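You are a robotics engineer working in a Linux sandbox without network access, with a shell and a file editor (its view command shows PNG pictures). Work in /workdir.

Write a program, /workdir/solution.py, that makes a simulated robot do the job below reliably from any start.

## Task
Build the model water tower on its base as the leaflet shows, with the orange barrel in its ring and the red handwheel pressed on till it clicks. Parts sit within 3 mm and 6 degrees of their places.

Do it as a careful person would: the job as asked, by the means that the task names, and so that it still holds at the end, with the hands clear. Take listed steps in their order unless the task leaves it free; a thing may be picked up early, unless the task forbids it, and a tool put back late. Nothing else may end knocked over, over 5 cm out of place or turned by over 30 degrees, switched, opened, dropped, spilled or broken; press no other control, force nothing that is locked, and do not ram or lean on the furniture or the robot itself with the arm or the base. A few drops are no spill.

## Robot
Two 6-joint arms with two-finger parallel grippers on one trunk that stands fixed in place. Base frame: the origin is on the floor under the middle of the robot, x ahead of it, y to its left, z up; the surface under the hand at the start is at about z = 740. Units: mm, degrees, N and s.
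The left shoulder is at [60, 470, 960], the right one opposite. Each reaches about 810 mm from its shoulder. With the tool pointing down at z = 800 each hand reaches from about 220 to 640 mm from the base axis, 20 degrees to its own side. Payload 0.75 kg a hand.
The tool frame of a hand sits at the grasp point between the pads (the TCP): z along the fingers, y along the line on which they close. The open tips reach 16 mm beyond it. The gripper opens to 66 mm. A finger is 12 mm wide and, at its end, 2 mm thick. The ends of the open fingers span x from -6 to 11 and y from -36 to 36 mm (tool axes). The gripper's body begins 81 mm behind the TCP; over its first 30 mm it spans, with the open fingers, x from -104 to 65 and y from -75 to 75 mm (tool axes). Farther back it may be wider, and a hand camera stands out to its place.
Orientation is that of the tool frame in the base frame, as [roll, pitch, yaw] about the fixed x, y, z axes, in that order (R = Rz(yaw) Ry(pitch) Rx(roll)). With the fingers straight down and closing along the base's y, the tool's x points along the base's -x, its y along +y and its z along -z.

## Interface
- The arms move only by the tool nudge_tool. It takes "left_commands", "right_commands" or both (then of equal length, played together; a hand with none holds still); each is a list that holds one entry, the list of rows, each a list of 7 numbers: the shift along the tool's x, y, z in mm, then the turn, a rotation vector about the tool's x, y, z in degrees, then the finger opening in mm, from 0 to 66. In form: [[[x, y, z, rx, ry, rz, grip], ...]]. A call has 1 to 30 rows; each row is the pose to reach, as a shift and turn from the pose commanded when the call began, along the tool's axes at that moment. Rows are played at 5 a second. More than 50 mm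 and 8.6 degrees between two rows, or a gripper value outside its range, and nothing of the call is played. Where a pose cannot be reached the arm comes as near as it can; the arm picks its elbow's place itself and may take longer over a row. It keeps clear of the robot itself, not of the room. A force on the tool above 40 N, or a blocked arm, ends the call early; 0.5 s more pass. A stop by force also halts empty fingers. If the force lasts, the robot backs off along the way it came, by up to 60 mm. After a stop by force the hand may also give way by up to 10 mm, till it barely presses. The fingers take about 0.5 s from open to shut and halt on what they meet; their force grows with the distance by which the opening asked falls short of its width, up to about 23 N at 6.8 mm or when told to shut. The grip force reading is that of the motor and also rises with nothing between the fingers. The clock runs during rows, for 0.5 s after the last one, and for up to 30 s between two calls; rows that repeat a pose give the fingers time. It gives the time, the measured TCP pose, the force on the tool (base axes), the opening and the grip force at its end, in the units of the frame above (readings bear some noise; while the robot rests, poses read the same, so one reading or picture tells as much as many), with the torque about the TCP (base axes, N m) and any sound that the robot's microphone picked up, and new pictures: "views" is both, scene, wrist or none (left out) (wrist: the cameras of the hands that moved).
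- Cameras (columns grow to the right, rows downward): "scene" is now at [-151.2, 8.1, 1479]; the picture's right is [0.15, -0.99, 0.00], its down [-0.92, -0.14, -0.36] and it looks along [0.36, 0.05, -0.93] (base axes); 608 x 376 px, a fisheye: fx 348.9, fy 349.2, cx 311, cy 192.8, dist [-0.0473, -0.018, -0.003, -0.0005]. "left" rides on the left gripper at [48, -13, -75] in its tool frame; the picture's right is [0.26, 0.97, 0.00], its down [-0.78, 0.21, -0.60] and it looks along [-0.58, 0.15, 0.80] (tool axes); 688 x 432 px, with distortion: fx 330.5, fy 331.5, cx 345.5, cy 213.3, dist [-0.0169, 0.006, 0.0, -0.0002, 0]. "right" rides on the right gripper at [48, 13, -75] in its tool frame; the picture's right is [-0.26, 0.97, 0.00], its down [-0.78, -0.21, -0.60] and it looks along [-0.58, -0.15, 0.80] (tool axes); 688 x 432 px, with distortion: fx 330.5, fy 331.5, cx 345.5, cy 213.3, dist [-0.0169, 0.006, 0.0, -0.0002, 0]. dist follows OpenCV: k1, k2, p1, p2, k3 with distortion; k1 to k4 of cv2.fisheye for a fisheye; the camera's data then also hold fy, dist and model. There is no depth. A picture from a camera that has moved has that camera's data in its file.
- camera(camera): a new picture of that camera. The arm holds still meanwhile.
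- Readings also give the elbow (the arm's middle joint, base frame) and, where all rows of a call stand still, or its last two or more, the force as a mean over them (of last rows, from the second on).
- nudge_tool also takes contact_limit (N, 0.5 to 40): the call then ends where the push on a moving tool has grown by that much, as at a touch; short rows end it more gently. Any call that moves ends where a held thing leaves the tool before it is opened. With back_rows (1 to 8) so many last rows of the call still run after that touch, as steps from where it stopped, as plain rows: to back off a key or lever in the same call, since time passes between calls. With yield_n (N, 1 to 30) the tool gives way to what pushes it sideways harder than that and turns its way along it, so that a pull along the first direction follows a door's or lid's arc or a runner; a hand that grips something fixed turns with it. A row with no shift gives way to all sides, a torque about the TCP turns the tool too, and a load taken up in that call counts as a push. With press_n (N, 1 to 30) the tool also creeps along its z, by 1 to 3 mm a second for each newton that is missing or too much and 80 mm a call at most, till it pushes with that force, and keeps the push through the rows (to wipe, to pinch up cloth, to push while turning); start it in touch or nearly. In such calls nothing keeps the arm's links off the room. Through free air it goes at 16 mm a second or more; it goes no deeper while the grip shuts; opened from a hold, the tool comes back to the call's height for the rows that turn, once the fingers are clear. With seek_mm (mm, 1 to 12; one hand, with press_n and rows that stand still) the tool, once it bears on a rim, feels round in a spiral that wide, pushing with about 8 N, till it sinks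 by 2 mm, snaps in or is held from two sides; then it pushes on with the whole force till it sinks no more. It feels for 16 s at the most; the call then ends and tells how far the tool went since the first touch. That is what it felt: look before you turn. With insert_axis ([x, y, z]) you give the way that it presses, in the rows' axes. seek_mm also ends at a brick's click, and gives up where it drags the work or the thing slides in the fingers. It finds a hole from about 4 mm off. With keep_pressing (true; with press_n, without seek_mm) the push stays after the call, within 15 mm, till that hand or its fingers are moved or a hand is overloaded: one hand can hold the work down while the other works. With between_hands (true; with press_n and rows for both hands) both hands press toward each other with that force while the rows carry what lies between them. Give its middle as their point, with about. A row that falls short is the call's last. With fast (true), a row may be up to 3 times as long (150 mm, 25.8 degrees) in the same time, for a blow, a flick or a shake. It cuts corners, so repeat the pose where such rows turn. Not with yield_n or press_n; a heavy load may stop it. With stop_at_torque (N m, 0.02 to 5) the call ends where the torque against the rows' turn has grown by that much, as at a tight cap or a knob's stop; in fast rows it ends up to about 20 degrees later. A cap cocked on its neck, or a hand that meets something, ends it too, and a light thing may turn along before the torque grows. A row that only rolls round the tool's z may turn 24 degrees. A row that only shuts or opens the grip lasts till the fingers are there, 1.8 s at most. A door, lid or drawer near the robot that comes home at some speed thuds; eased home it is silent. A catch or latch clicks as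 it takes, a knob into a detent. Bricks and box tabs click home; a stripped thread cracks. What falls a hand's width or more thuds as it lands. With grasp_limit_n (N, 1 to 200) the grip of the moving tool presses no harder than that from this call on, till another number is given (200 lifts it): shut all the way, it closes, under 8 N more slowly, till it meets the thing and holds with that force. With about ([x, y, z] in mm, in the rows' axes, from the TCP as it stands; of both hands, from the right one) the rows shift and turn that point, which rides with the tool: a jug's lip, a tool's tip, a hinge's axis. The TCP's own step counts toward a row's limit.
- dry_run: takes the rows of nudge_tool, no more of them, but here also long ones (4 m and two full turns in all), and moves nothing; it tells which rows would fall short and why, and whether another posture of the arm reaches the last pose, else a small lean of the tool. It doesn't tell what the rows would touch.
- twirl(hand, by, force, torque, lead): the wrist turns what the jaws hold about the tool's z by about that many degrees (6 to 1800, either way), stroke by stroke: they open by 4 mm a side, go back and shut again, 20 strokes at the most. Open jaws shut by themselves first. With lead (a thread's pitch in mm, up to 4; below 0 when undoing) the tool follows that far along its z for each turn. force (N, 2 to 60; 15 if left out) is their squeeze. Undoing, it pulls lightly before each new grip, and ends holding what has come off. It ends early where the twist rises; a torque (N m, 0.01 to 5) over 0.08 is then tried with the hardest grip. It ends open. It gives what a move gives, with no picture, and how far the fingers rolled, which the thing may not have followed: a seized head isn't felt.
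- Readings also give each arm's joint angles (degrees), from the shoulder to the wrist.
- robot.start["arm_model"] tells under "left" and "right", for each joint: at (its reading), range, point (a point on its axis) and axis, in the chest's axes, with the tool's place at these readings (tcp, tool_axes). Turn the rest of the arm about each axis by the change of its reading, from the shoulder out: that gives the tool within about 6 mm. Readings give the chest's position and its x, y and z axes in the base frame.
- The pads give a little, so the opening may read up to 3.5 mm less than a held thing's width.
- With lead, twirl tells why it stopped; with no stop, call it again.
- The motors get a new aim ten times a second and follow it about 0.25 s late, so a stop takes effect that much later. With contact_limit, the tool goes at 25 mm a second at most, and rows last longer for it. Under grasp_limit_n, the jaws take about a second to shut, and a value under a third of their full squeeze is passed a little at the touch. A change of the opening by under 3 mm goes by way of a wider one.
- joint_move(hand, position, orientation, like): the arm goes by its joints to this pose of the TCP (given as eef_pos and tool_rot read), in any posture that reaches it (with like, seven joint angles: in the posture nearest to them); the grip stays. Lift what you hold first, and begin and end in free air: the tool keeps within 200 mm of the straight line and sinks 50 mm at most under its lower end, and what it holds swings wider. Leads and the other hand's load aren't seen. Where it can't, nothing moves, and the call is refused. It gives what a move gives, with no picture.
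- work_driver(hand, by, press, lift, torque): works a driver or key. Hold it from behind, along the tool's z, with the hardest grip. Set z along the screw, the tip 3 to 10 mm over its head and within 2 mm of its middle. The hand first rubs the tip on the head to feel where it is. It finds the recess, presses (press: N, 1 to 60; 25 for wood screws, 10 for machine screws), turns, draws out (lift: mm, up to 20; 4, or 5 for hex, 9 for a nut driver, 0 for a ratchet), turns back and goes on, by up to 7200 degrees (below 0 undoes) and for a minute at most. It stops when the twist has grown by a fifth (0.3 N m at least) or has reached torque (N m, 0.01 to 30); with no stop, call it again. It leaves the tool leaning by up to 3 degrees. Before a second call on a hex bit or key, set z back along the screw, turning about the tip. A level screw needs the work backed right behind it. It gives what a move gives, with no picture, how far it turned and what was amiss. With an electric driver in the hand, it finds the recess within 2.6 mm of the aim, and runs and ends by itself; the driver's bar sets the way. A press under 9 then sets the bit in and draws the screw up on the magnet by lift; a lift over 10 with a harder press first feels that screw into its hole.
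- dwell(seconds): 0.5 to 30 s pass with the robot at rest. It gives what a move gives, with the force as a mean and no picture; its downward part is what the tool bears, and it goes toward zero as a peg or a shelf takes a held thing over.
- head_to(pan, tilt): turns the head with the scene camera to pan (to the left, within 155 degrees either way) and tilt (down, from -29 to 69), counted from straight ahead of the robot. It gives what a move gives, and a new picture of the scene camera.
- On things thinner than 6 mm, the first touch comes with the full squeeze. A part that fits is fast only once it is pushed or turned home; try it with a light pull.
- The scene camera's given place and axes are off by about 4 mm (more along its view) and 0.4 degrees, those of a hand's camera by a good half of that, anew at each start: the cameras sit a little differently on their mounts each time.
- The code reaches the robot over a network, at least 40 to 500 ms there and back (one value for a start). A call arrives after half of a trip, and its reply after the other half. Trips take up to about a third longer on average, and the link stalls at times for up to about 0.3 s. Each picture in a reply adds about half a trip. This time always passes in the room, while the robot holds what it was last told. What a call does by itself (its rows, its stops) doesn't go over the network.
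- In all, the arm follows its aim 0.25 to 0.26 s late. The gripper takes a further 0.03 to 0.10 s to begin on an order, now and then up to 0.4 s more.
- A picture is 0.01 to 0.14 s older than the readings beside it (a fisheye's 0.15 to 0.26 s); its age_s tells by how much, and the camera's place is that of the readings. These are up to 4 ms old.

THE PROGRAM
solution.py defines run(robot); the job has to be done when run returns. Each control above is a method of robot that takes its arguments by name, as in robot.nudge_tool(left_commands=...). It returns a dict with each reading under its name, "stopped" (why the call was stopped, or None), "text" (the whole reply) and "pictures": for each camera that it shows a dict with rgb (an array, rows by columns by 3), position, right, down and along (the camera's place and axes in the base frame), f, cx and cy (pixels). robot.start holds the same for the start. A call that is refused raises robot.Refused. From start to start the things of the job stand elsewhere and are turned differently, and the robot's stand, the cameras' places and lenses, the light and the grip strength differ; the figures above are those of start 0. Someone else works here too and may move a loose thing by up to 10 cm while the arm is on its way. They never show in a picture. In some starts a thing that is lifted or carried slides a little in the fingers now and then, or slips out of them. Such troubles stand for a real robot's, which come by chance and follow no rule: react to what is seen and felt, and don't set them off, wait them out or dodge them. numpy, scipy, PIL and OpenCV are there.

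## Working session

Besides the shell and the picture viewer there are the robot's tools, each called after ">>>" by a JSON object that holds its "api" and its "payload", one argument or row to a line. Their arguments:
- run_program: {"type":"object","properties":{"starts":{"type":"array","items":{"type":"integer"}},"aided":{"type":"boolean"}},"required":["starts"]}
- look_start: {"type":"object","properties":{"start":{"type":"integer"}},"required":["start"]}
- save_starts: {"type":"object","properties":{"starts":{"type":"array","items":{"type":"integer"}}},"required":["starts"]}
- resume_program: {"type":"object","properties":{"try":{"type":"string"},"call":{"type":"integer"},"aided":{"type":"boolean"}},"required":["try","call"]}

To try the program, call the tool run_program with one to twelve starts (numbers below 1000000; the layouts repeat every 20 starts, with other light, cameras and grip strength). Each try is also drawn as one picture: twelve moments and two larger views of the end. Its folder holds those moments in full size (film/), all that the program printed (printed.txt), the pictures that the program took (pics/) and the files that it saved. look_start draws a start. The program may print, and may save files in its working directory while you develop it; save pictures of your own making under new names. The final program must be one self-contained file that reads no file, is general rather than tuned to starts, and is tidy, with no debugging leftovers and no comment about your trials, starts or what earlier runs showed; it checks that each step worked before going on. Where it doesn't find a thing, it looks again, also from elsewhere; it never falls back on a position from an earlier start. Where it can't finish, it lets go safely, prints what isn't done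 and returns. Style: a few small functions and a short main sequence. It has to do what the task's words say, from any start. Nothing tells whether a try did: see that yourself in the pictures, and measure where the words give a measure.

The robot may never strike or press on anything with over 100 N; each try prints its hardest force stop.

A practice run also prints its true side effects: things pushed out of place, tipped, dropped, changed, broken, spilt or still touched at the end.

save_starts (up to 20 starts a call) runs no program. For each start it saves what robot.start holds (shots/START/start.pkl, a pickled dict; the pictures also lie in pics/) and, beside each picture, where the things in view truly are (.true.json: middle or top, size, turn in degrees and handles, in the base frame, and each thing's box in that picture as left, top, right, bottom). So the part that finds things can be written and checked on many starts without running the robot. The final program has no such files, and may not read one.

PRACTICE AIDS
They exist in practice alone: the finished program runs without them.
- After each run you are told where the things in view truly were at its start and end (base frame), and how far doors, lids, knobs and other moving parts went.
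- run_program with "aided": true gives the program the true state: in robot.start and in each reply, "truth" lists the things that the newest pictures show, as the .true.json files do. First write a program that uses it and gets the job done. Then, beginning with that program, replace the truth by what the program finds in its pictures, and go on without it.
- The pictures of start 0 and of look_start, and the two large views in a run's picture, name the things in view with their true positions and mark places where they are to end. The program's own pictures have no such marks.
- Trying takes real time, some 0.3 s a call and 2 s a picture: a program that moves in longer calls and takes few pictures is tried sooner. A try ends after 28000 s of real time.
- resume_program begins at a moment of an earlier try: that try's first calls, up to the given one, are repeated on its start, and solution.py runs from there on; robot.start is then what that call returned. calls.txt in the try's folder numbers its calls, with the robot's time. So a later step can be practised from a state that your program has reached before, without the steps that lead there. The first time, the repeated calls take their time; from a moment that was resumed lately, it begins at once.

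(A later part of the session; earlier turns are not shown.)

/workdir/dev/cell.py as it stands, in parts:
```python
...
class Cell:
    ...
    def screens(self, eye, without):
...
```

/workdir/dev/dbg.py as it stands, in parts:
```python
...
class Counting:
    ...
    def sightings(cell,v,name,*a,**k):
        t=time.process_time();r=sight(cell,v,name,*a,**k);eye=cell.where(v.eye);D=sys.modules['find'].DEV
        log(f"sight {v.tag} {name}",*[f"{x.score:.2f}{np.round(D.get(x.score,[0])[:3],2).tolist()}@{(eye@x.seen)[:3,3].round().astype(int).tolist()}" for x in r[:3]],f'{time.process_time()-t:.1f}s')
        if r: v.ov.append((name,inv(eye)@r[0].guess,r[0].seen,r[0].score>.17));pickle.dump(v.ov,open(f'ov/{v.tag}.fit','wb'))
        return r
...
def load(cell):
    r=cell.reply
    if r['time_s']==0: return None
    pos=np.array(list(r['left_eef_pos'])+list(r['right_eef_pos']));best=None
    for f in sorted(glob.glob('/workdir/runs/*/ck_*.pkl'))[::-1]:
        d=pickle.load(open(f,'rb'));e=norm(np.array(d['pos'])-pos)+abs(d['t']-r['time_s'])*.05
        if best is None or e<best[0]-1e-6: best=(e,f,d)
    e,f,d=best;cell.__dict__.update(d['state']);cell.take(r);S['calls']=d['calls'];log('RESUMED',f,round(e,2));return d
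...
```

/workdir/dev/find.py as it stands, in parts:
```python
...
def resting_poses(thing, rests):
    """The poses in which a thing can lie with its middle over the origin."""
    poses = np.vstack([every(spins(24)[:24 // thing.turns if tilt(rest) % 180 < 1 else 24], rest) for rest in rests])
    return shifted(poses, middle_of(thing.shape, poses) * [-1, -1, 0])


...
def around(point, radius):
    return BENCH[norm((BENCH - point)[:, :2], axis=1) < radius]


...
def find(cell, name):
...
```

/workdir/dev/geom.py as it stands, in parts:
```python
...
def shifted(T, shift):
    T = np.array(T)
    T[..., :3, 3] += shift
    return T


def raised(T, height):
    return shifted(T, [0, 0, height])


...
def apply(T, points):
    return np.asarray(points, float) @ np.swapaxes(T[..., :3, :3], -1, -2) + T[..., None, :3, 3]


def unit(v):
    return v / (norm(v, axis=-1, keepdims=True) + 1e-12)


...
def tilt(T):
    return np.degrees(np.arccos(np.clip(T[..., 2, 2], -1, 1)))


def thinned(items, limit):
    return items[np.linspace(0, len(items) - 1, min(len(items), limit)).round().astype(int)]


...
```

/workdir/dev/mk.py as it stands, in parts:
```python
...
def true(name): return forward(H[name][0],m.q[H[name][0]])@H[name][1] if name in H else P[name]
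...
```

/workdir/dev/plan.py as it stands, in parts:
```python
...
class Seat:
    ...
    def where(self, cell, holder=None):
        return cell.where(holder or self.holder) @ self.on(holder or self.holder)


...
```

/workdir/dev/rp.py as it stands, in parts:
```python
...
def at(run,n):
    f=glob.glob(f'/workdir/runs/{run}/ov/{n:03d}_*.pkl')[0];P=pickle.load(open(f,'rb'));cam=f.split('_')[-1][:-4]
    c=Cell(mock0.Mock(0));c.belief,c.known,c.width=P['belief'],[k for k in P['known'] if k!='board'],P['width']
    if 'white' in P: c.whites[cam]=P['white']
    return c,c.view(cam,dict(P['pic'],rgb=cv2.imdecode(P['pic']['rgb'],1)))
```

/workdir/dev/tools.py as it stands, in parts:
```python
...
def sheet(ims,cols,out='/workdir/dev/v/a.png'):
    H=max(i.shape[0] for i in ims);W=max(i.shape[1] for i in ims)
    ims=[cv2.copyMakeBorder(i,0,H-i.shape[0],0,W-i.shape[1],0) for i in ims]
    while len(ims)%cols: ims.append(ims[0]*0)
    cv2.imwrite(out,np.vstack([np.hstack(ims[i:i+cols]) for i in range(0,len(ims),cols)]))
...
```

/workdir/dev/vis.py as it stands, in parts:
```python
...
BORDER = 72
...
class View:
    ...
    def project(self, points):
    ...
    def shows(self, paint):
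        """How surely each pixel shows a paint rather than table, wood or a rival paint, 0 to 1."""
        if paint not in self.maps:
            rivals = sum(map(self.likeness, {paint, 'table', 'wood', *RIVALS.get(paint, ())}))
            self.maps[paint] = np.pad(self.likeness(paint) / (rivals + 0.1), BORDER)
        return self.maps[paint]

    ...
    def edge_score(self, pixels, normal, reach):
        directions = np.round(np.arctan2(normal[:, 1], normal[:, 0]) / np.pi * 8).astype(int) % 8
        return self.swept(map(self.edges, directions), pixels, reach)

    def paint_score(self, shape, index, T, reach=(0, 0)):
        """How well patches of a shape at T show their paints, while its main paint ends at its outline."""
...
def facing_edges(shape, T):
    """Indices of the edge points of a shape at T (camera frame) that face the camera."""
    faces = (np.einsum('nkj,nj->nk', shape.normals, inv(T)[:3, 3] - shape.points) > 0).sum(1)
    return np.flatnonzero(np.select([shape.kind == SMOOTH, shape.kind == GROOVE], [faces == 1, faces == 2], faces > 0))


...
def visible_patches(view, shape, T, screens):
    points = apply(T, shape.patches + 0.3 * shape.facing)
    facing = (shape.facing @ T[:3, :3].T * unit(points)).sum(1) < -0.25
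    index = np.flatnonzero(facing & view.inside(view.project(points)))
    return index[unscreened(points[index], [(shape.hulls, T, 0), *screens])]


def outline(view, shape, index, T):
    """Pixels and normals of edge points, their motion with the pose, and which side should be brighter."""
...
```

```bash
cd /workdir/dev; cat act.py main1.py dbg.py rp.py mk.py ov.py
```

```text
from plan import *


# ---------------------------------------------------------------- picking up and putting down

IN_HAND = np.array([1.0, 0.4, 1.0, 1.2, 2.5, 1.2])
PINCH = pose((FINGER_MIDDLE, 0, 10))
NUDGED = np.array([0.7, 0.7, 0.05, 0.03, 0.03, 0.5])


def look(cell, hand, *names):
    view = cell.picture(hand)
    return {name: cell.measure(view, name) for name in names}


def tool_for(cell, name, T):
    """The tool's pose that puts the held thing at T."""
    return T @ inv(cell.belief.value[name])


def loosen_hold(cell, name, factor):
    cell.belief.loosen(name, scatter(factor * IN_HAND, inv(cell.belief.value[name]) @ PINCH))


def pick(cell, hand, name, grip, rise):
    """Looks at a thing on the way to it, grips it and lifts it."""
    def tool(back):
        return cell.where(name) @ grip.tool @ pose((0, 0, -back))

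    planned = tool(0)
    cell.make_room(hand, cell.posture_for(hand, np.array([tool(BACK), planned, raised(planned, rise)])))
    cell.travel(hand, cell.posture_for(hand, tool(BACK)))
    cell.set_grip(hand, OPEN)
    cell.belief.loosen(name, rough_spread(name, cell.where(name), 6) / 16)
    for back in (18, 0):
        if not cell.measure(cell.picture(hand), name, back > 0) and back > 0 or norm(twist(inv(planned) @ tool(0))) > 9:
            raise Lost(name)
        cell.set_grip(hand, opening_for(grip.width, TAKING))
        cell.slide(hand, tool(back), 8)
    cell.settle(hand, tool(0), (tool(0) @ PINCH)[:3, 3], 1.2, 3)
    held = moved(twist(inv(cell.where(hand)) @ tool(0)) * [1, 0, 1, 0, 1, 0]) @ inv(grip.tool)
    cell.set_grip(hand, 0)
    if not -3.8 < cell.width[hand] - grip.width < 3:
        raise Lost(name)
    cell.gripped[hand] = cell.width[hand]
    cell.put(name, hand, held, np.zeros(6))
    loosen_hold(cell, name, 1)
    cell.slide(hand, raised(cell.where(hand), rise), 6, False)
    look(cell, hand, name)


def let_go(cell, hand):
    """Opens the fingers a little and draws them back."""
    for name in cell.held(hand):
        cell.put(name, None, cell.where(name), rough_spread(name, cell.where(name), 3))
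    cell.relax(hand)
    if cell.grip[hand] == 0:
        cell.set_grip(hand, opening_for(cell.width[hand] + 2, LEAVING))
    cell.slide(hand, cell.where(hand) @ pose((0, 0, -BACK)), 8, False)


def see_held(cell, hand, name, marks=()):
    """Measures the held thing, which may have slid in the fingers, and the marks that it is to meet."""
    views = [cell.picture(eye) for eye in [hand] + [OTHER[hand]] * bool(marks)]
    if marks and not any([cell.measure(view, mark) for view in views for mark in marks]):
        raise Lost('base')
    for factor in (0.7, 4):
        loosen_hold(cell, name, factor)
        if any([cell.measure(view, name) for view in views]):
            return
    raise Trouble(f'the {name} is not seen in the hand')


def sink(cell, hand, name, target, bottom):
    """Lowers the held thing to that height over its target; where it sticks, pushes harder and wiggles it."""
    def height():
        return cell.where(name)[2, 3] - target[2, 3]

    sticks = 0
    while height() > bottom and sticks < 4:
        before = height()
        goal = max(bottom - 2, before - (7 if sticks else 16)) - 3 * sticks
        cell.slide(hand, tool_for(cell, name, raised(target, goal)), 0.7 if sticks else 3, False, sticks and 2.5 + 0.5 * sticks)
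        sticks = sticks + 1 if height() > max(goal + 4, before - 5) else 0
    return height() <= bottom


def pass_gate(cell, hand, name, seat, gate, bottom):
    """Lines the part up over one gate, watched by both hands, and lowers it through."""
    level, *marks = gate
    for _ in range(3):
        for height, within in ((level + 6, 1.2), (level + 3, 0.7)):
            see_held(cell, hand, name, marks)
            target = seat.where(cell, marks[0])
            cell.settle(hand, tool_for(cell, name, raised(target, height)), raised(target, level)[:3, 3], within)
        if sink(cell, hand, name, target, max(bottom, level - 6)) and sink(cell, hand, name, target, bottom):
            return
        cell.relax(hand)
        cell.slide(hand, tool_for(cell, name, raised(target, level + 8)), 4, False)
        cell.belief.loosen('base', NUDGED)
    raise Trouble(f'the {name} does not go in')


def watch(cell, hand, name, seat, level):
    """Brings the other hand to where it will see the part meet a gate."""
    watcher, target, thing = OTHER[hand], seat.where(cell), THINGS[name]
    tools = tool_for(cell, name, np.array([raised(target, height) for height in (level + 5, 0, seat.rise)]))
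    arms = [arm_scene(hand, q, cell.width[hand]) for q in cell.posture_for(hand, np.r_[tools, tools[1:2] @ pose((0, 0, -BACK))])]
    things, part = cell.scene(HANDS), [(thing.hulls, raised(target, height)) for height in (0, seat.rise)]
    foot = apply(raised(target, level + 5), thinned(thing.shape.points[thing.shape.points[:, 2] < 12], 12))
    _, q = viewpoint(cell, watcher, foot, things + part + sum(arms, []), 150, 30, hiding=things + arms[0])
    cell.travel(watcher, park_posture(watcher) if q is None or cell.route(watcher, q) is None else q)
    cell.set_grip(watcher, OPEN)


def carry(cell, hand, name, seat):
    postures = cell.posture_for(hand, tool_for(cell, name, np.array([raised(seat.where(cell), z) for z in (seat.rise, 0)])))
    cell.make_room(hand, postures)
    cell.travel(hand, postures[0])


def put_down(cell, hand, name, seat):
    carry(cell, hand, name, seat)
    see_held(cell, hand, name)
    cell.settle(hand, tool_for(cell, name, raised(seat.place, 24)), seat.place[:3, 3], 1.0)
    if not sink(cell, hand, name, seat.place, 3):
        raise Trouble(f'the {name} does not come down')
    cell.slide(hand, tool_for(cell, name, raised(seat.place, -2)), 2, False)
    let_go(cell, hand)


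def press_home(cell, hand, name, target):
    """Pushes the held part down, harder and harder, until it clicks."""
    for depth in range(3, 34, 5):
        cell.slide(hand, tool_for(cell, name, raised(target, -depth)), 1.5, False)
        if cell.clicks:
            return
    raise Trouble(f'the {name} does not click')


def insert(cell, hand, name, seat):
    carry(cell, hand, name, seat)
    cell.belief.loosen('base', NUDGED)
    cell.clicks = 0
    for gate, bottom in zip(seat.gates, [level + 9 for level, *_ in seat.gates[1:]] + [4 if name == 'wheel' else 2]):
        watch(cell, hand, name, seat, gate[0])
        pass_gate(cell, hand, name, seat, gate, bottom)
    if name == 'wheel':
        press_home(cell, hand, name, seat.where(cell))
    else:
        cell.slide(hand, tool_for(cell, name, raised(seat.where(cell), -3)), 2, False)
    cell.put(name, seat.holder, seat.on(seat.holder), [1, 1, 3, 2, 2, 2])
    let_go(cell, hand)
    cell.belief.loosen('base', NUDGED)
    if not any([look(cell, eye, *seat.gates[-1][1:], name)[name] for eye in (OTHER[hand], hand)]):
        raise Lost(name)


def transfer(cell, name, seat, daring):
    """Makes one move of a thing toward its seat; if that fails in the hand, the thing is put back."""
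    move = plan_move(cell, name, seat, daring)
    cell.belief.turn_frame(name, move.symmetry)
    origin = Seat(None, cell.where(name), rise=move.rise)
    try:
        pick(cell, move.hand, name, move.grip, move.rise)
        (insert if move.seat.gates else put_down)(cell, move.hand, name, move.seat)
    except Trouble:
        with suppress(Trouble):
            if cell.held(move.hand):
                put_down(cell, move.hand, name, origin)
        if cell.grip[move.hand] == 0:
            let_go(cell, move.hand)
        raise
    return move.seat is seat


# ---------------------------------------------------------------- the job

def is_seated(cell, name):
    """Whether a part has been measured at its seat; if so, it counts as part of the tower from here on."""
    seat, thing = SEATS[name], THINGS[name]
    errors = twist(inv(seat.where(cell)) @ cell.where(name) @ thing.symmetries)
    errors[:, 5] *= not thing.round
    best = norm(errors, axis=1).argmin()
    if norm(errors[best, :2]) > 2.2 or abs(errors[best, 2]) > 2 or norm(errors[best, 3:]) > 5:
        return False
    cell.put(name, seat.holder, seat.on(seat.holder) @ moved(errors[best] * [1, 1, 0.3, 0.5, 0.5, 1]), [0.4, 0.4, 0.3, 0.7, 0.7, 0.7])
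    return True


def install(cell, name):
    missing, failures = [name] * (name not in cell.known), 0
    for _ in range(10):
        try:
            while missing:
                find(cell, missing.pop())
            if is_seated(cell, name) or transfer(cell, name, SEATS[name], failures / 2) and is_seated(cell, name):
                return
            missing = [name]
        except Trouble as trouble:
            print(f'{trouble}; trying again')
            missing = list(dict.fromkeys([name, getattr(trouble, 'name', name)]))
            failures += 1
    raise Trouble(f'the {name} could not be fitted')


def survey(cell):
    """Finds everything, and learns the errors of both arms from looks at the base."""
    for hand in HANDS:
        cell.measure_mount(cell.view(hand, cell.robot.start['pictures'][hand]), hand)
        cell.restart(hand)
    cell.put('rack', None, NOWHERE, np.ones(6))
    for name, place in RACK_PLACES.items():
        cell.put(name, 'rack', place, [1, 1, 0.1, 2, 2, 2])
    view = overview(cell)
    for name in ('leaflet', 'rack', 'base'):
        for sighting in sightings(cell, view, name)[:1]:
            adopt(cell, view, name, sighting)
    find(cell, 'base')
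    for hand in HANDS:
        for view in views_of(cell, 'base', 3, [hand]):
            cell.measure(view, 'base')
    for name in ('rack', 'platform', 'frame', 'green', 'roof', 'cream', 'barrel', 'wheel'):
        find(cell, name)
    map_bare_table(cell, overview(cell))


def position_base(cell):
    """Draws the base to where every seat can be reached."""
    for failures in range(4):
        goal = best_base_pose(cell)
        if goal is None:
            return
        with suppress(Trouble):
            transfer(cell, 'base', Seat(None, goal), failures / 2)
        find(cell, 'base')
        if norm(twist(inv(goal) @ cell.where('base'))) < 8:
            return
import sys
sys.path.insert(0,'/workdir/dev')
import act,dbg
from act import *
def run(robot,only=None,move=True):
    dbg.install(act,['find','confirm','pick','let_go','sink','pass_gate','watch','carry','put_down','press_home','insert','transfer','install','position_base'])
    cell=Cell(dbg.Counting(robot));ck=dbg.load(cell);done=ck['done'] if ck else []
    try:
        if not ck: act.survey(cell);dbg.save(cell,'survey',done=done)
        if move and 'base' not in done: act.position_base(cell);done.append('base');dbg.save(cell,'base',done=done)
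        for name in only or SEATS:
            if name in done: continue
            act.install(cell,name);done.append(name);cell.take(cell.robot.dwell(seconds=.5));dbg.save(cell,name,done=done)
        for h in HANDS: cell.park(h)
    except Trouble as e: print('GAVE UP:',e)
    print('done',len(done),'cpu',round(dbg.time.process_time()))
"""Development harness: logs, overlay pictures, checkpoints. install(module) patches the module's classes."""
import os,sys,pickle,time,json,glob,traceback
import numpy as np,cv2
from numpy.linalg import inv,norm
np.set_printoptions(precision=1,suppress=True,linewidth=220)
cv2.setNumThreads(1)
S=dict(n=0,depth=0,cell=None,calls=0,truth={},M=None,last=None)
LOG=None
def log(*a):
    global LOG
    if LOG is None: LOG=open('log.txt','w')
    c=S['cell'];print(f"{c.reply['time_s'] if c else 0:6.1f} #{S['calls']}",' '*S['depth'],*a,file=LOG,flush=True)
def short(x):
    if isinstance(x,(str,int)): return str(x)
    if isinstance(x,float): return f'{x:.1f}'
    if isinstance(x,(list,tuple)) and len(x)<5: return '['+' '.join(map(short,x))+']'
    return '' if x is not None else 'None'
def trace(M,name,owner=None):
    f=getattr(owner or M,name,None)
    if f is None: return
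    def g(*a,**k):
        log(name,*[short(x) for x in a if short(x)]);S['depth']+=1
        try:
            r=f(*a,**k)
            if short(r) not in('','None'): log('->',short(r))
            return r
        except Exception as e:
            if S['last'] is not e: log('!!',type(e).__name__,e)
            S['last']=e;raise
        finally: S['depth']-=1
    for o in [owner] if owner else mods():
        if hasattr(o,name): setattr(o,name,g)
class Counting:
    def __init__(s,r): s.r=r;s.start=r.start;s.Refused=r.Refused
    def __getattr__(s,k):
        f=getattr(s.r,k)
        def g(**kw):
            S['calls']+=1;r=f(**kw)
            if r.get('pictures'): S['pics']=r['pictures']
            if 'truth' in r: S['truth_now']=r['truth']
            if 'sound' in r or any(w in r.get('text','') for w in('click','thud','crack','heard')): log('SOUND',r.get('sound'),[l for l in r['text'].splitlines() if any(w in l for w in('click','thud','crack','heard'))])
            return r
        return g
def mods(): return [sys.modules[m] for m in('cell','find','plan','act') if m in sys.modules]
def install(M,traced=()):
    if S['M']: return
    S['M']=M;C=M.Cell;pic,meas,slide,take=C.view,C.measure,C.slide,C.take
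    os.makedirs('ov',exist_ok=True)
    def take2(s,r): S['cell']=s;take(s,r)
    def picture(s,cam,p):
        v=pic(s,cam,p);S['n']=S['calls'];v.tag=f"{S['calls']:03d}_{cam}";v.ov=[]
        pickle.dump(dict(belief=s.belief,known=s.known,width=s.width,white=v.white,pic=dict(p,rgb=cv2.imencode('.png',v.rgb)[1])),open(f'ov/{v.tag}.pkl','wb'));return v
    fitf=M.Cell.measure.__globals__['fit']
    def fit2(*a,**k): r=fitf(*a,**k);S['fit']=r;return r
    M.Cell.measure.__globals__['fit']=fit2
    def measure(s,v,name,*a,**k):
        prior=s.belief.between(v.eye,name);sd=np.sqrt(np.diag(s.belief.doubt(v.eye,name)[0]));t=time.process_time();r=meas(s,v,name,*a,**k);T,info,m,n=S['fit'][:4]
        d=M.twist(inv(prior)@T)
        log(f"see {getattr(v,'tag','')} {name} {r} m{m:.2f} n{n} d{d} sd{sd} {S.pop('note','')}")
        if hasattr(v,'ov'):
            v.ov.append((name,prior,T,r));pickle.dump(v.ov,open(f'ov/{v.tag}.fit','wb'))
        return r
    def slide2(s,hand,T,*a,**k):
        T0=s.where(hand);slide(s,hand,T,*a,**k);T1=s.where(hand)
        log(f"slide {hand} by {T[:3,3]-T0[:3,3]} miss {T1[:3,3]-T[:3,3]} {M.twist(T1@inv(T))[3:]} F{np.array(s.reply[hand+'_contact_force'])} w{s.width[hand]}")
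    play=C.play;J=open('joints.pkl','wb')
    def play2(s,hand,commands,**k):
        c0,q0=s.command[hand].copy(),s.belief.joints[hand].copy()
        try: play(s,hand,commands,**k)
        finally:
            pickle.dump(dict(n=S['calls'],hand=hand,c0=c0,q0=q0,cs=np.array(commands),q=s.belief.joints[hand],W=np.r_[s.reply[hand+'_contact_force'],s.reply.get(hand+'_torque',[0,0,0])],held=s.held(hand),side=s.side[hand].copy(),trim=s.trim[hand].copy(),stack=[f.name for f in traceback.extract_stack() if f.name not in('g',)][-5:]),J);J.flush()
    C.play=play2;sg=C.set_grip
    def set_grip(s,hand,o):
        if o!=s.grip[hand]: sg(s,hand,o);log('grip',hand,o,'->',s.width[hand])
    C.set_grip=set_grip
    C.take,C.view,C.measure,C.slide=take2,picture,measure,slide2
    sight=M.sightings
    def sightings(cell,v,name,*a,**k):
        t=time.process_time();r=sight(cell,v,name,*a,**k);eye=cell.where(v.eye);D=sys.modules['find'].DEV
        log(f"sight {v.tag} {name}",*[f"{x.score:.2f}{np.round(D.get(x.score,[0])[:3],2).tolist()}@{(eye@x.seen)[:3,3].round().astype(int).tolist()}" for x in r[:3]],f'{time.process_time()-t:.1f}s')
        if r: v.ov.append((name,inv(eye)@r[0].guess,r[0].seen,r[0].score>.17));pickle.dump(v.ov,open(f'ov/{v.tag}.fit','wb'))
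        return r
    planf=M.plan_move
    def plan_move(cell,name,seat,*a):
        t=time.process_time();m=planf(cell,name,seat,*a);T=m.seat.where(cell)
        log(f"plan {name} {m.hand} lean {180-M.tilt(m.grip.tool):.0f} w{m.grip.width} from {cell.where(name)[:3,3]} {M.heading(cell.where(name)):.0f} tilt {M.tilt(cell.where(name)):.0f} to {'seat' if m.seat is seat else 'STOP'} {T[:3,3]} {M.heading(T):.0f} {time.process_time()-t:.1f}s");return m
    seated=M.is_seated
    def is_seated(cell,name):
        e=M.twist(inv(M.SEATS[name].where(cell))@cell.where(name));r=seated(cell,name)
        if norm(e[:3])<30: log('seated',name,r,e)
        return r
    for o in mods():
        for k,f in dict(sightings=sightings,plan_move=plan_move,is_seated=is_seated).items():
            if hasattr(o,k): setattr(o,k,f)
    for n in('travel','relax','restart'): trace(M,n,C)
    for n in traced: trace(M,n)
def save(cell,tag,**extra):
    st={k:v for k,v in cell.__dict__.items() if k not in('robot','reply')}
    pickle.dump(dict(state=st,tag=tag,calls=S['calls'],t=cell.reply['time_s'],pos=cell.reply['left_eef_pos']+cell.reply['right_eef_pos'],**extra),open(f"ck_{S['calls']:03d}_{tag.replace(' ','')}.pkl",'wb'));log('CHECKPOINT',tag,S['calls'])
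def load(cell):
    r=cell.reply
    if r['time_s']==0: return None
    pos=np.array(list(r['left_eef_pos'])+list(r['right_eef_pos']));best=None
    for f in sorted(glob.glob('/workdir/runs/*/ck_*.pkl'))[::-1]:
        d=pickle.load(open(f,'rb'));e=norm(np.array(d['pos'])-pos)+abs(d['t']-r['time_s'])*.05
        if best is None or e<best[0]-1e-6: best=(e,f,d)
    e,f,d=best;cell.__dict__.update(d['state']);cell.take(r);S['calls']=d['calls'];log('RESUMED',f,round(e,2));return d
def truth_check(cell,*names):
    from data10 import truth_poses
    M=S['M'];tp=truth_poses(S.get('truth_now',[]))
    for n in names:
        if n in tp: log('truth',n,tp[n][0][:3,3],round(M.heading(tp[n][0])),tp[n][1],'belief',cell.where(n)[:3,3],round(M.heading(cell.where(n))),round(M.tilt(cell.where(n)),1))
# replay helpers: c,v=at(run,n)
import sys,pickle,glob
from act import *
import mock0,find
np.set_printoptions(precision=2,suppress=True,linewidth=220)
def at(run,n):
    f=glob.glob(f'/workdir/runs/{run}/ov/{n:03d}_*.pkl')[0];P=pickle.load(open(f,'rb'));cam=f.split('_')[-1][:-4]
    c=Cell(mock0.Mock(0));c.belief,c.known,c.width=P['belief'],[k for k in P['known'] if k!='board'],P['width']
    if 'white' in P: c.whites[cam]=P['white']
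    return c,c.view(cam,dict(P['pic'],rgb=cv2.imdecode(P['pic']['rgb'],1)))
# dry run on the kinematic mock, with perfect sight: mk.py N
import sys,os,time,json
sys.path.insert(0,'/workdir/dev');n=int(sys.argv[1]);os.makedirs(f'/tmp/mk{n}',exist_ok=True);os.chdir(f'/tmp/mk{n}')
import cell,find,plan,act,main1,mock0,dbg,t2
from act import *
P=t2.layout(n);P.setdefault('wheel',pose((450,400,740)));P.setdefault('barrel',pose((450,440,740)));P['leaflet']=pose((770,0,740),(0,0,-89))
for k,T in dict(platform=(600,-380),frame=(580,-220),green=(360,-245),cream=(476,-506),roof=(364,-386)).items(): P.setdefault(k,pose((*T,745)))
if 'rack' not in P: P['rack']=pose((455,240,740));P.update({k:P['rack']@T for k,T in RACK_PLACES.items()})
bd=[t for cam in('scene','left','right') for t in json.load(open(f'/workdir/shots/{n}/pics/000_{cam}.true.json'))['things'] if t['name']=='tank board']
m=mock0.Mock(n);H={}
def true(name): return forward(H[name][0],m.q[H[name][0]])@H[name][1] if name in H else P[name]
def grip(s,h,g):
    T=forward(h,s.q[h]);mine=[k for k in H if H[k][0]==h]
    if g==0 and not mine:
        k=m.picking;H[k]=(h,inv(T)@P[k]);s.g[h]=m.w-1
    elif g>0:
        for k in mine:
            W=true(k);W=(W@THINGS[k].symmetries)[(W@THINGS[k].symmetries)[:,2,2].round(2).argmax()];del H[k];P[k]=raised(W,3 if k!='wheel' else 0) if W[2,3]>745 or k in RACK_PLACES else raised(W,740-W[2,3])
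            if k in SEATS and norm((W-P['base']@SEATS[k].place)[:2,3])<3: P[k]=raised(W,(P['base']@SEATS[k].place)[2,3]-W[2,3])
        s.g[h]=g
    if 'wheel' in H and true('wheel')[2,3]<769 and norm((true('wheel')-P['base']@SEATS['wheel'].place)[:2,3])<3: dbg.S['cell'].clicks=1
mock0.Mock.grip=grip
def nearest(name,T): 
    c=true(name)@THINGS[name].symmetries;return c[norm(twist(inv(T)@c),axis=1).argmin()]
def eye_of(c,v): return c.where(v.eye) if v.eye=='scene eye' else forward(v.eye[:-4],m.q[v.eye[:-4]])@MOUNT[v.eye[:-4]]
def measure(c,v,name,strict=False):
    prior=c.belief.between(v.eye,name);k=len(visible(v,THINGS[name].shape,prior,c.screens(v.eye,[name])));T=inv(eye_of(c,v))@nearest(name,c.where(name));dbg.S['fit']=(T,0,.6,k)
    if k<30: return None
    c.belief.update(v.eye,name,T,np.eye(6)*30);return True
Cell.measure=measure;Cell.measure_mount=lambda *a:None
def sightings(c,v,name,*a,**k): return [Sighting(.5,true(name),rough_spread(name,true(name),5),inv(eye_of(c,v))@true(name),np.eye(6))]
def map_bare(c,v):
    sc=[(THINGS[k].hulls,P[k]) for k in P if k!='base']+[([brick('wood',(-140,140),(-125,125),(-8,8)).hull],pose(b['centre'],(0,0,b['yaw']))) for b in bd[:1]]
    pts=(BENCH+[0,0,5])[:,None];bare=np.min([h.gap(apply(inv(T),pts[:,0])) for hs,T in sc for h in hs],0)>1
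    c.bare=GRID*cv2.distanceTransform(np.pad((bare&(BENCH[:,0]>240)).reshape(len(BENCH_X),-1).astype(np.uint8),1),cv2.DIST_L2,3)[1:-1,1:-1]
p=act.pick
def pick(c,h,name,g,*a): m.w,m.picking=g.width,name;return p(c,h,name,g,*a)
act.pick=pick;act.map_bare_table=map_bare
for o in(find,plan,act): o.sightings=sightings
class Light(View):
    def __init__(s,p,eye):
        s.rgb,s.eye=p['rgb'][:8,:8],eye;s.focal=np.array([p['f'],p['fy']]);s.centre=np.array([p['cx'],p['cy']]);s.dist,s.fisheye=p['dist'],p['model']=='fisheye';s.size=np.array(p['rgb'].shape[1::-1]);s.white=0
    def balance(s,p): pass
cell.View=Light
main1.run(m);L=open('log.txt').read().splitlines()
print(n,'sim',round(m.t),'calls',m.calls,'pics',m.npics,*[w[3][:3]+w[-1][:0]+('~' if 'STOP' in w else '')+':'+[x for x in w if x in HANDS][0][0]+w[w.index('lean')+1] for w in map(str.split,L) if w[2]=='plan'])
# usage: ov.py rundir cols size tag... : overlays (yellow: fit, magenta: rejected fit, with 'p' suffix also the prior in cyan; 'f' suffix full frame)
import sys,pickle,glob,os
sys.path.insert(0,'/workdir/dev')
from tools import loadpic,sheet
from cell import *
run=f'/workdir/runs/{sys.argv[1]}';cols,size=int(sys.argv[2]),int(sys.argv[3]);ims=[]
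for tag in sys.argv[4:]:
    opt=tag.lstrip('0123456789');n=int(tag[:len(tag)-len(opt)]);f=glob.glob(f'{run}/ov/{n:03d}_*.pkl')[0];cam=f.split('_')[-1][:-4]
    P=pickle.load(open(f,'rb'));v=View(dict(P['pic'],rgb=cv2.imdecode(P['pic']['rgb'],1)))
    items=pickle.load(open(f[:-3]+'fit','rb')) if os.path.exists(f[:-3]+'fit') else [];pts=[]
    for name,prior,T,r in items:
        s=THINGS[name].shape
        for TT,col in [(T,(255,255,0) if r else (255,0,255))]+[(prior,(0,255,255))]*('p' in opt):
            i=visible(v,s,TT,(),900)
            if len(i) and 'n' not in opt: pts.append((v.project(apply(TT,s.points[i])),col))
            elif len(i): pts.append((v.project(apply(TT,s.points[i])),None))
    A=np.vstack([p for p,_ in (pts[-1:] if 'l' in opt else pts)]) if pts and 'f' not in opt else np.array([[0,0],v.size-1.])
    box=np.r_[np.maximum(A.min(0)-20,0),np.minimum(A.max(0)+20,v.size)].astype(int);z=size/max(box[2:]-box[:2])
    im=cv2.resize(v.rgb[box[1]:box[3],box[0]:box[2],::-1],None,fx=z,fy=z,interpolation=cv2.INTER_CUBIC)
    im=np.clip(255*(im/255.)**.75,0,255).astype(np.uint8)
    for p,col in pts:
        for x,y in ((p-box[:2]+.5)*z-.5).round().astype(int):
            if col and 0<=x<im.shape[1] and 0<=y<im.shape[0]: im[y:y+1+(z>1.5),x:x+1+(z>1.5)]=col
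    if cam!='scene': im=im[::-1,::-1].copy()
    cv2.putText(im,f'{n} {cam}',(4,16),0,.55,(0,255,255),2);ims.append(im)
sheet(ims,cols)
```

```bash
cd /workdir/dev; ls ../runs/018_start1/ov | head -80 | tr '\n' ' '; echo; cat t2.py tf3.py pc1.py; cat ../shots/1/pics/000_scene.true.json | head -c 1500
```

```text
000_left.pkl 001_right.pkl 005_scene.fit 005_scene.pkl 007_right.fit 007_right.pkl 009_left.fit 009_left.pkl 011_left.fit 011_left.pkl 014_left.fit 014_left.pkl 016_left.fit 016_left.pkl 019_right.fit 019_right.pkl 021_right.fit 021_right.pkl 023_right.fit 023_right.pkl 025_left.fit 025_left.pkl 027_left.fit 027_left.pkl 030_scene.fit 030_scene.pkl 032_right.fit 032_right.pkl 034_right.fit 034_right.pkl 036_scene.fit 036_scene.pkl 038_right.fit 038_right.pkl 040_right.fit 040_right.pkl 042_scene.fit 042_scene.pkl 044_right.fit 044_right.pkl 046_right.fit 046_right.pkl 048_scene.fit 048_scene.pkl 050_right.fit 050_right.pkl 052_right.fit 052_right.pkl 054_scene.fit 054_scene.pkl 056_right.fit 056_right.pkl 058_right.fit 058_right.pkl 060_scene.fit 060_scene.pkl 062_left.fit 062_left.pkl 064_left.fit 064_left.pkl 066_left.fit 066_left.pkl 069_left.fit 069_left.pkl 071_left.fit 071_left.pkl 073_left.pkl 075_left.pkl 077_right.pkl 079_right.fit 079_right.pkl 081_right.pkl 083_right.pkl 085_right.pkl 
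import json,time,sys
from plan import *
from data10 import truth_poses
from mock0 import Mock
np.set_printoptions(precision=1,suppress=True,linewidth=220)
def layout(n):
    P={}
    for c in('left','right','scene'):
        tp=truth_poses(json.load(open(f'/workdir/shots/{n}/pics/000_{c}.true.json'))['things'])
        if 'leg 4' not in tp: tp={k:v for k,v in tp.items() if not k.startswith('leg')}
        P.update({k:v[0] for k,v in tp.items()})
    if 'rack' not in P and 'pipe' in P: P['rack']=pose([P['pipe'][0,3],P['pipe'][1,3]-60,740],[0,0,heading(P['pipe'])+90])
    if 'rack' in P: P.update({k:P['rack']@T for k,T in RACK_PLACES.items()})
    P.pop('board',None);P.setdefault('leaflet',pose((721,-20,740),(0,0,-89)))
    return P
if __name__=='__main__':
  for n in range(20):
    c=Cell(Mock(n));P=layout(n)
    for k,T in P.items(): c.put(k,None,T,[1]*6)
    out=[]
    for name,seat in [*zip(LEGS,LEG_SEATS),*SEATS.items()]:
        if name[:3] not in sys.argv[1:]: c.put(name,seat.holder,seat.place,[1]*6);continue
        if name not in P: out.append(f'{name}:?');c.put(name,seat.holder,seat.place,[1]*6);continue
        sc=c.scene([name,*HANDS]);a=grip_costs(c,name,c.where(name),30,sc,TAKING).min(1);b=grip_costs(c,name,seat.where(c),seat.rise,sc,LEAVING).min(1)
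        t=a+b;h,g=np.unravel_index(t.argmin(),t.shape);G=THINGS[name].grips[g][0]
        out.append(f'{name[:3]}:'+(f'{"LR"[h]}{t.min():.1f}/{180-tilt(G):.0f}' if np.isfinite(t.min()) else f'--({a.min():.1f},{b[0].min():.1f},{b[1].min():.1f})'))
        c.put(name,seat.holder,seat.place,[1]*6)
    print(n,P['base'][:2,3].astype(int),int(heading(P['base'])),*out)
import pickle,sys
from find import *
from tools import draw,sheet
C=sum([pickle.load(open(f'/tmp/cand{n}.pkl','rb')) for n in(3,9,13)],[]);ims=[]
for name in ['platform','frame','green','cream','roof','wheel','barrel']:
    good=sorted([c for c in C if c['name']==name and c['err']<25 and c['tag']==name],key=lambda c:c['x'][0])[:2];bad=sorted([c for c in C if c['name']==name and c['err']>=25],key=lambda c:-c['x'][0])[:6]
    for c in (good+bad+bad)[:8]:
        im=draw(View(c['pic']),[(THINGS[name].shape,c['x'][3])],size=190,screens=c['screens']);e,p,k=c['dev']
        cv2.putText(im,f"{c['x'][0]*100:.0f}={e*100:.0f}x{p*100:.0f} n{k}",(2,14),0,.5,(0,255,0) if c['err']<25 else (0,255,255),2);ims.append(im)
sheet(ims,8)
# colour samples on the patches of accepted fits in runs: pc1.py run...
import sys,pickle,glob,os
from cell import *
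import mock0
np.set_printoptions(precision=2,suppress=True,linewidth=220)
from refit import state
S={}
c=Cell(mock0.Mock(0))
for run in sys.argv[1:]:
    for f in sorted(glob.glob(f'/workdir/runs/{run}/ov/*.fit'))[::2]:
        P=pickle.load(open(f[:-3]+'pkl','rb'));c.belief,c.known,c.width=P['belief'],[k for k in P['known'] if k!='board'],P['width'];cam=f.split('_')[-1][:-4]
        v=c.view(cam,dict(P['pic'],rgb=cv2.imdecode(P['pic']['rgb'],1)))
        for name,prior,T,r in pickle.load(open(f,'rb')):
            if r:
                sh=THINGS[name].shape;i=visible_patches(v,sh,T,c.screens(v.eye,[name]));x,y=v.project(apply(T,sh.patches[i])).astype(int).T
                for p,col in zip(sh.paints[i],v.colours[y,x]-v.white): S.setdefault((name[:3],p),[]).append(col)
for n in(3,9,13):
    for k in pickle.load(open(f'/tmp/cand{n}.pkl','rb')):
        if k['err']<25 and k['x'][0]>.25:
            v=View(k['pic']);sh=THINGS[k['name']].shape;T=k['x'][3];i=visible_patches(v,sh,T,k['screens']);x,y=v.project(apply(T,sh.patches[i])).astype(int).T
            for p,col in zip(sh.paints[i],v.colours[y,x]-k['white']): S.setdefault((k['name'][:3],p),[]).append(col)
pickle.dump(S,open('/tmp/cols.pkl','wb'))
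im=np.full((900,1500,3),255,np.uint8);keys=[k for k in S if len(S[k])>60]
for j,k in enumerate(sorted(keys)):
    a=np.array(S[k]);print(k,len(a),*[np.percentile(a[:,i],[10,50,90]) for i in range(3)])
{"time_s": 0.0, "things": [{"name": "tower base", "centre": [531.0, 25.0, 759.0], "size": [201.0, 147.0, 39.0], "yaw": 3.0, "tilt": 0, "foot_top_z": [740.0, 779.0], "box": [240, 258, 293, 317]}, {"name": "tower leg", "centre": [580.0, 320.0, 805.0], "size": [16.0, 16.0, 114.0], "yaw": -90.0, "tilt": 0, "foot_top_z": [748.0, 862.0], "box": [159, 251, 171, 277]}, {"name": "tower leg", "centre": [580.0, 267.0, 805.0], "size": [16.0, 16.0, 114.0], "yaw": -90.0, "tilt": 0, "foot_top_z": [748.0, 862.0], "box": [176, 251, 187, 275]}, {"name": "tower leg", "centre": [580.0, 214.0, 805.0], "size": [16.0, 16.0, 114.0], "yaw": -90.0, "tilt": 0, "foot_top_z": [748.0, 862.0], "box": [193, 250, 204, 275]}, {"name": "tower leg", "centre": [580.0, 161.0, 805.0], "size": [16.0, 16.0, 114.0], "yaw": -90.0, "tilt": 0, "foot_top_z": [748.0, 862.0], "box": [211, 250, 220, 275]}, {"name": "grey brace frame", "centre": [582.0, -218.0, 762.0], "size": [88.0, 88.0, 18.0], "yaw": -56.0, "tilt": 6, "foot_top_z": [747.0, 777.0], "box": [325, 254, 366, 280]}, {"name": "tower platform", "centre": [605.0, -383.0, 767.0], "size": [104.0, 117.0, 22.0], "yaw": 104.0, "tilt": 0, "foot_top_z": [756.0, 778.0], "box": [373, 233, 419, 270]}, {"name": "blue standpipe", "centre": [505.0, 300.0, 816.0], "size": [10.0, 10.0, 137.0], "yaw": -90.0, "tilt": 0, "foot_top_z": [748.0, 885.0], "box": [158, 264, 173, 296]}, {"name": "yellow model ladder", "centre": [509.0, 200.0, 815.0], "size": [22.0, 4.0, 135.0], "yaw": -90
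```

```bash
cd /workdir/dev; python3 ov.py 018_start1 1 1200 60fn; ls -la v/a.png
```

```text
-rw-r--r-- 1 agent agent 1004559 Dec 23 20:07 v/a.png
```

View /workdir/dev/v/a.png

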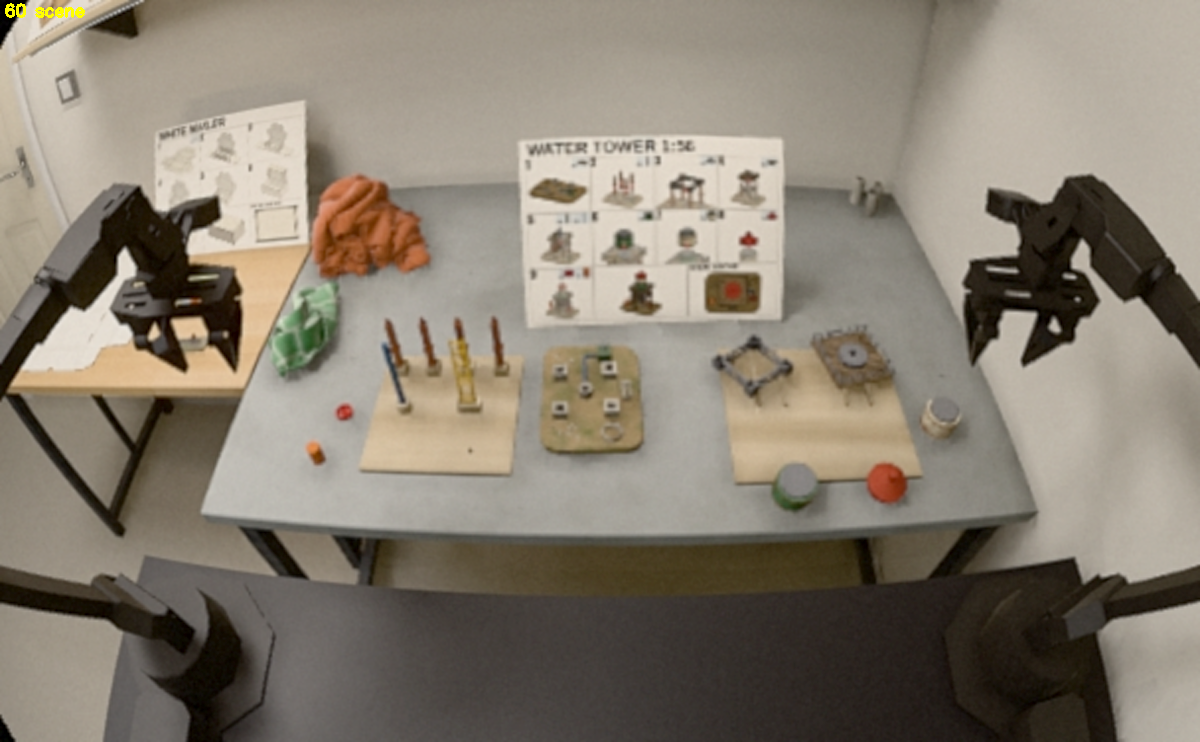

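```bash
cd /workdir/dev; ls ../runs | tr '\n' ' '; cat > d1.py <<'E'
from rp import *
c,v=at('018_start1',60)
name='barrel';th=THINGS[name];sh=th.shape;eye=c.where(v.eye)
for h in (0,9):
  for T in resting_poses(th,th.rests)[:2]:
    T=shifted(raised(T,h),(413,421,740));seen=inv(eye)@T
    patches=np.flatnonzero((sh.facing@seen[:3,:3].T*unit(apply(seen,sh.patches))).sum(1)<-.25)
    paint=v.paint_score(sh,thinned(patches,60),seen,(TILE,TILE));idx=facing_edges(sh,seen)
    e=v.edge_score(*outline(v,sh,thinned(idx,120),seen)[:2],(TILE,TILE))
    s=paint*e;k=np.unravel_index(s.argmax(),s.shape);print(h,round(tilt(T)),len(idx),k,paint.max(),paint[k],e.max(),e[k],s.max())
T=shifted(np.eye(4),(413,421,740))
print([(round(s.score,2),find.DEV[s.score],(eye@s.seen)[:3,3]) for s in sightings(c,v,name,around(T[:3,3],30),4,[T])])
E
python3 d1.py
```

```text
002_start1 003_start4 004_start13 005_start13 006_start13 006_start4 007_start0 007_start1 007_start12 007_start13 007_start15 007_start6 008_start13 008_start6 009_start0 009_start13 009_start3 009_start9 010_start13 010_start3 010_start9 011_start13 012_start0 013_start0 014_start16 014_start9 015_start16 017_start1 018_start1 018_start13 018_start3 0 0 114 (np.int64(16), np.int64(14)) 0.4075534 0.37380767 0.15033919 0.15033919 0.05619794
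0 90 116 (np.int64(15), np.int64(13)) 0.31161046 0.29990667 0.10233291 0.06527979 0.019577844
9 0 114 (np.int64(16), np.int64(14)) 0.36711583 0.355516 0.143217 0.143217 0.05091593
9 90 116 (np.int64(16), np.int64(13)) 0.31362957 0.27881902 0.104056165 0.07256054 0.02023126
[(np.float64(0.3), (np.float64(0.6780789815338095), 0.456668883562088, np.float64(0.975), 116), array([427.75, 443.75, 742.66])), (np.float64(0.27), (np.float64(0.6801665609182898), 0.3923886716365814, np.float64(1.0), 116), array([412.63, 431.57, 738.15])), (np.float64(0.26), (np.float64(0.6849846492590215), 0.4013357162475586, np.float64(0.95), 116), array([414.79, 433.29, 735.06])), (np.float64(0.21), (np.float64(0.6889955519103448), 0.4013357162475586, np.float64(0.7625), 116), array([418.06, 435.9 , 730.36])), (np.float64(0.17), (np.float64(0.46845162475477337), 0.3562704622745514, np.float64(1.0), 116), array([422.37, 437.63, 761.34]))]
```

```bash
cd /workdir/dev; grep -h "sight.*green\|see.* green" ../runs/018_*/log.txt | cut -c1-200; python3 - <<'E'
import json,numpy as np
R={}
for n in range(40):
    for cam in('scene','left','right'):
        try: T=json.load(open(f'/workdir/shots/{n}/pics/000_{cam}.true.json'))['things']
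        except: continue
        for t in T: R.setdefault(t['name'],[]).append(t['centre'])
for k,v in R.items(): v=np.array(v);print(k,len(v),v.min(0),v.max(0))
E
```

```text
 106.4 #42   sight 042_scene green 0.34[0.49, 0.7, 1.0]@[355, -238, 748] 0.17[0.36, 0.48, 1.0]@[651, 488, 791] 0.16[0.37, 0.45, 1.0]@[609, 495, 774] 1.2s
 111.8 #44    sight 044_right green 0.19[0.57, 0.33, 1.0]@[363, -247, 746] 0.19[0.57, 0.33, 1.0]@[363, -247, 746] 0.19[0.57, 0.33, 1.0]@[363, -247, 746] 1.2s
 117.4 #46    see 046_right green True m0.49 n450 d[ 1.2 -0.3 -0.9  0.  -0.4  0. ] sd[0.6 0.7 0.6 0.3 0.3 0.2] 
  99.2 #42   sight 042_scene green 0.33[0.49, 0.67, 1.0]@[378, -180, 744] 0.16[0.34, 0.49, 1.0]@[932, -574, 784] 0.16[0.33, 0.49, 1.0]@[933, -575, 784] 1.1s
 104.5 #44    sight 044_right green 0.29[0.61, 0.48, 1.0]@[373, -187, 748] 0.29[0.6, 0.48, 1.0]@[373, -187, 748] 0.29[0.6, 0.48, 1.0]@[373, -187, 748] 1.0s
 109.0 #46    see 046_right green True m0.55 n450 d[ 0.4  0.8  0.   0.2  0.  -0. ] sd[0.5 0.5 0.5 0.3 0.2 0.2] 
 102.3 #42   sight 042_scene green 0.37[0.53, 0.7, 1.0]@[342, -267, 756] 0.32[0.61, 0.53, 1.0]@[914, -592, 810] 0.20[0.37, 0.55, 1.0]@[951, -631, 783] 1.2s
 107.6 #44    sight 044_right green 0.20[0.57, 0.35, 1.0]@[342, -263, 751] 0.20[0.57, 0.35, 1.0]@[342, -263, 751] 0.20[0.57, 0.34, 1.0]@[342, -263, 751] 1.0s
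 113.1 #46    see 046_right green True m0.57 n450 d[ 0.9  0.1 -0.6  0.  -0.2  0. ] sd[0.6 0.6 0.5 0.3 0.3 0.2] 
tower base 120 [340. -93. 759.] [549.  25. 759.]
tower leg 480 [480.  90. 805.] [617. 341. 805.]
grey brace frame 120 [ 392. -431.  756.] [ 589. -187.  765.]
tower platform 120 [ 460. -542.  756.] [ 651. -273.  767.]
blue standpipe 120 [405. 227. 816.] [540. 321. 816.]
yellow model ladder 120 [409. 127. 815.] [539. 221. 815.]
green tank section 120 [ 283. -501.  761.] [447.  57. 769.]
cream tank section 120 [ 304. -543.  761.] [ 589. -116.  769.]
red tank roof 120 [ 288. -511.  760.] [ 543. -194.  768.]
red handwheel 111 [296.   1. 746.] [653. 417. 754.]
tank board 114 [ 405. -373.  748.] [ 514. -289.  748.]
rusty roadside barrier 57 [605. 813. 752.] [655. 813. 752.]
green rag 18 [627. 526. 761.] [677. 526. 761.]
orange model barrel 111 [343.  58. 751.] [643. 421. 764.]
girder board 54 [405. 167. 753.] [534. 255. 753.]
water tower leaflet 6 [682. -52. 873.] [721.  73. 873.]
orange pigment tin 3 [775. 842. 749.] [775. 842. 749.]
```

```bash
cd /workdir/dev; cat > d2.py <<'E'
# paint maps: d2.py paint name run:n ...
from rp import *
from tools import sheet
paint,name=sys.argv[1:3];ims=[]
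for a in sys.argv[3:]:
    run,n=a.split(':');c,v=at(run,int(n));f=glob.glob(f'/workdir/runs/{run}/ov/{int(n):03d}_*.fit')[0]
    T=[x for x in pickle.load(open(f,'rb')) if x[0]==name][-1][2];sh=THINGS[name].shape
    px=v.project(apply(T,sh.corners));b=np.r_[np.maximum(px.min(0)-25,0),np.minimum(px.max(0)+25,v.size)].astype(int)
    i=visible_patches(v,sh,T,c.screens(v.eye,[name]));i=i[sh.paints[i]==paint];x,y=v.project(apply(T,sh.patches[i])).astype(int).T
    col=v.colours[y,x]-v.white;print(a,v.white,*[np.percentile(col[:,k],[10,50,90]) for k in range(3)],v.paint_score(sh,visible_patches(v,sh,T,c.screens(v.eye,[name])),T))
    m=v.shows(paint)[BORDER:-BORDER,BORDER:-BORDER];z=220/max(b[2:]-b[:2])
    for im in (np.clip(255*(v.rgb[...,::-1]/255.)**.6,0,255).astype(np.uint8),cv2.cvtColor((m*255).astype(np.uint8),cv2.COLOR_GRAY2BGR)):
        ims.append(cv2.resize(im[b[1]:b[3],b[0]:b[2]],None,fx=z,fy=z)[::-1,::-1].copy())
sheet(ims,6)
E
python3 d2.py green green 018_start1:44 018_start1:46 018_start13:44 018_start13:46 018_start3:44 018_start3:46
```

```text
018_start1:44 [ 0.06 -0.09  5.06] [-0.44  0.25  0.37] [-1.41 -1.02 -0.59] [-1.74 -1.57 -1.3 ] [[0.33]]
018_start1:46 [ 0.06 -0.11  4.72] [-0.45 -0.08  0.24] [-0.6  -0.49 -0.39] [-0.58 -0.49 -0.46] [[0.57]]
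018_start13:44 [ 0.03 -0.1   4.96] [-0.36  0.05  0.41] [-1.43 -0.75 -0.41] [-1.6  -1.18 -0.85] [[0.48]]
018_start13:46 [ 0.03 -0.1   4.79] [-0.41 -0.16  0.32] [-0.65 -0.53 -0.38] [-0.71 -0.59 -0.49] [[0.6]]
018_start3:44 [ 0.04 -0.12  5.25] [-0.18  0.18  0.39] [-1.25 -0.98 -0.43] [-1.46 -1.4  -0.85] [[0.35]]
018_start3:46 [ 0.04 -0.13  4.74] [-0.35 -0.07  0.28] [-0.7  -0.56 -0.39] [-0.67 -0.54 -0.4 ] [[0.56]]
```

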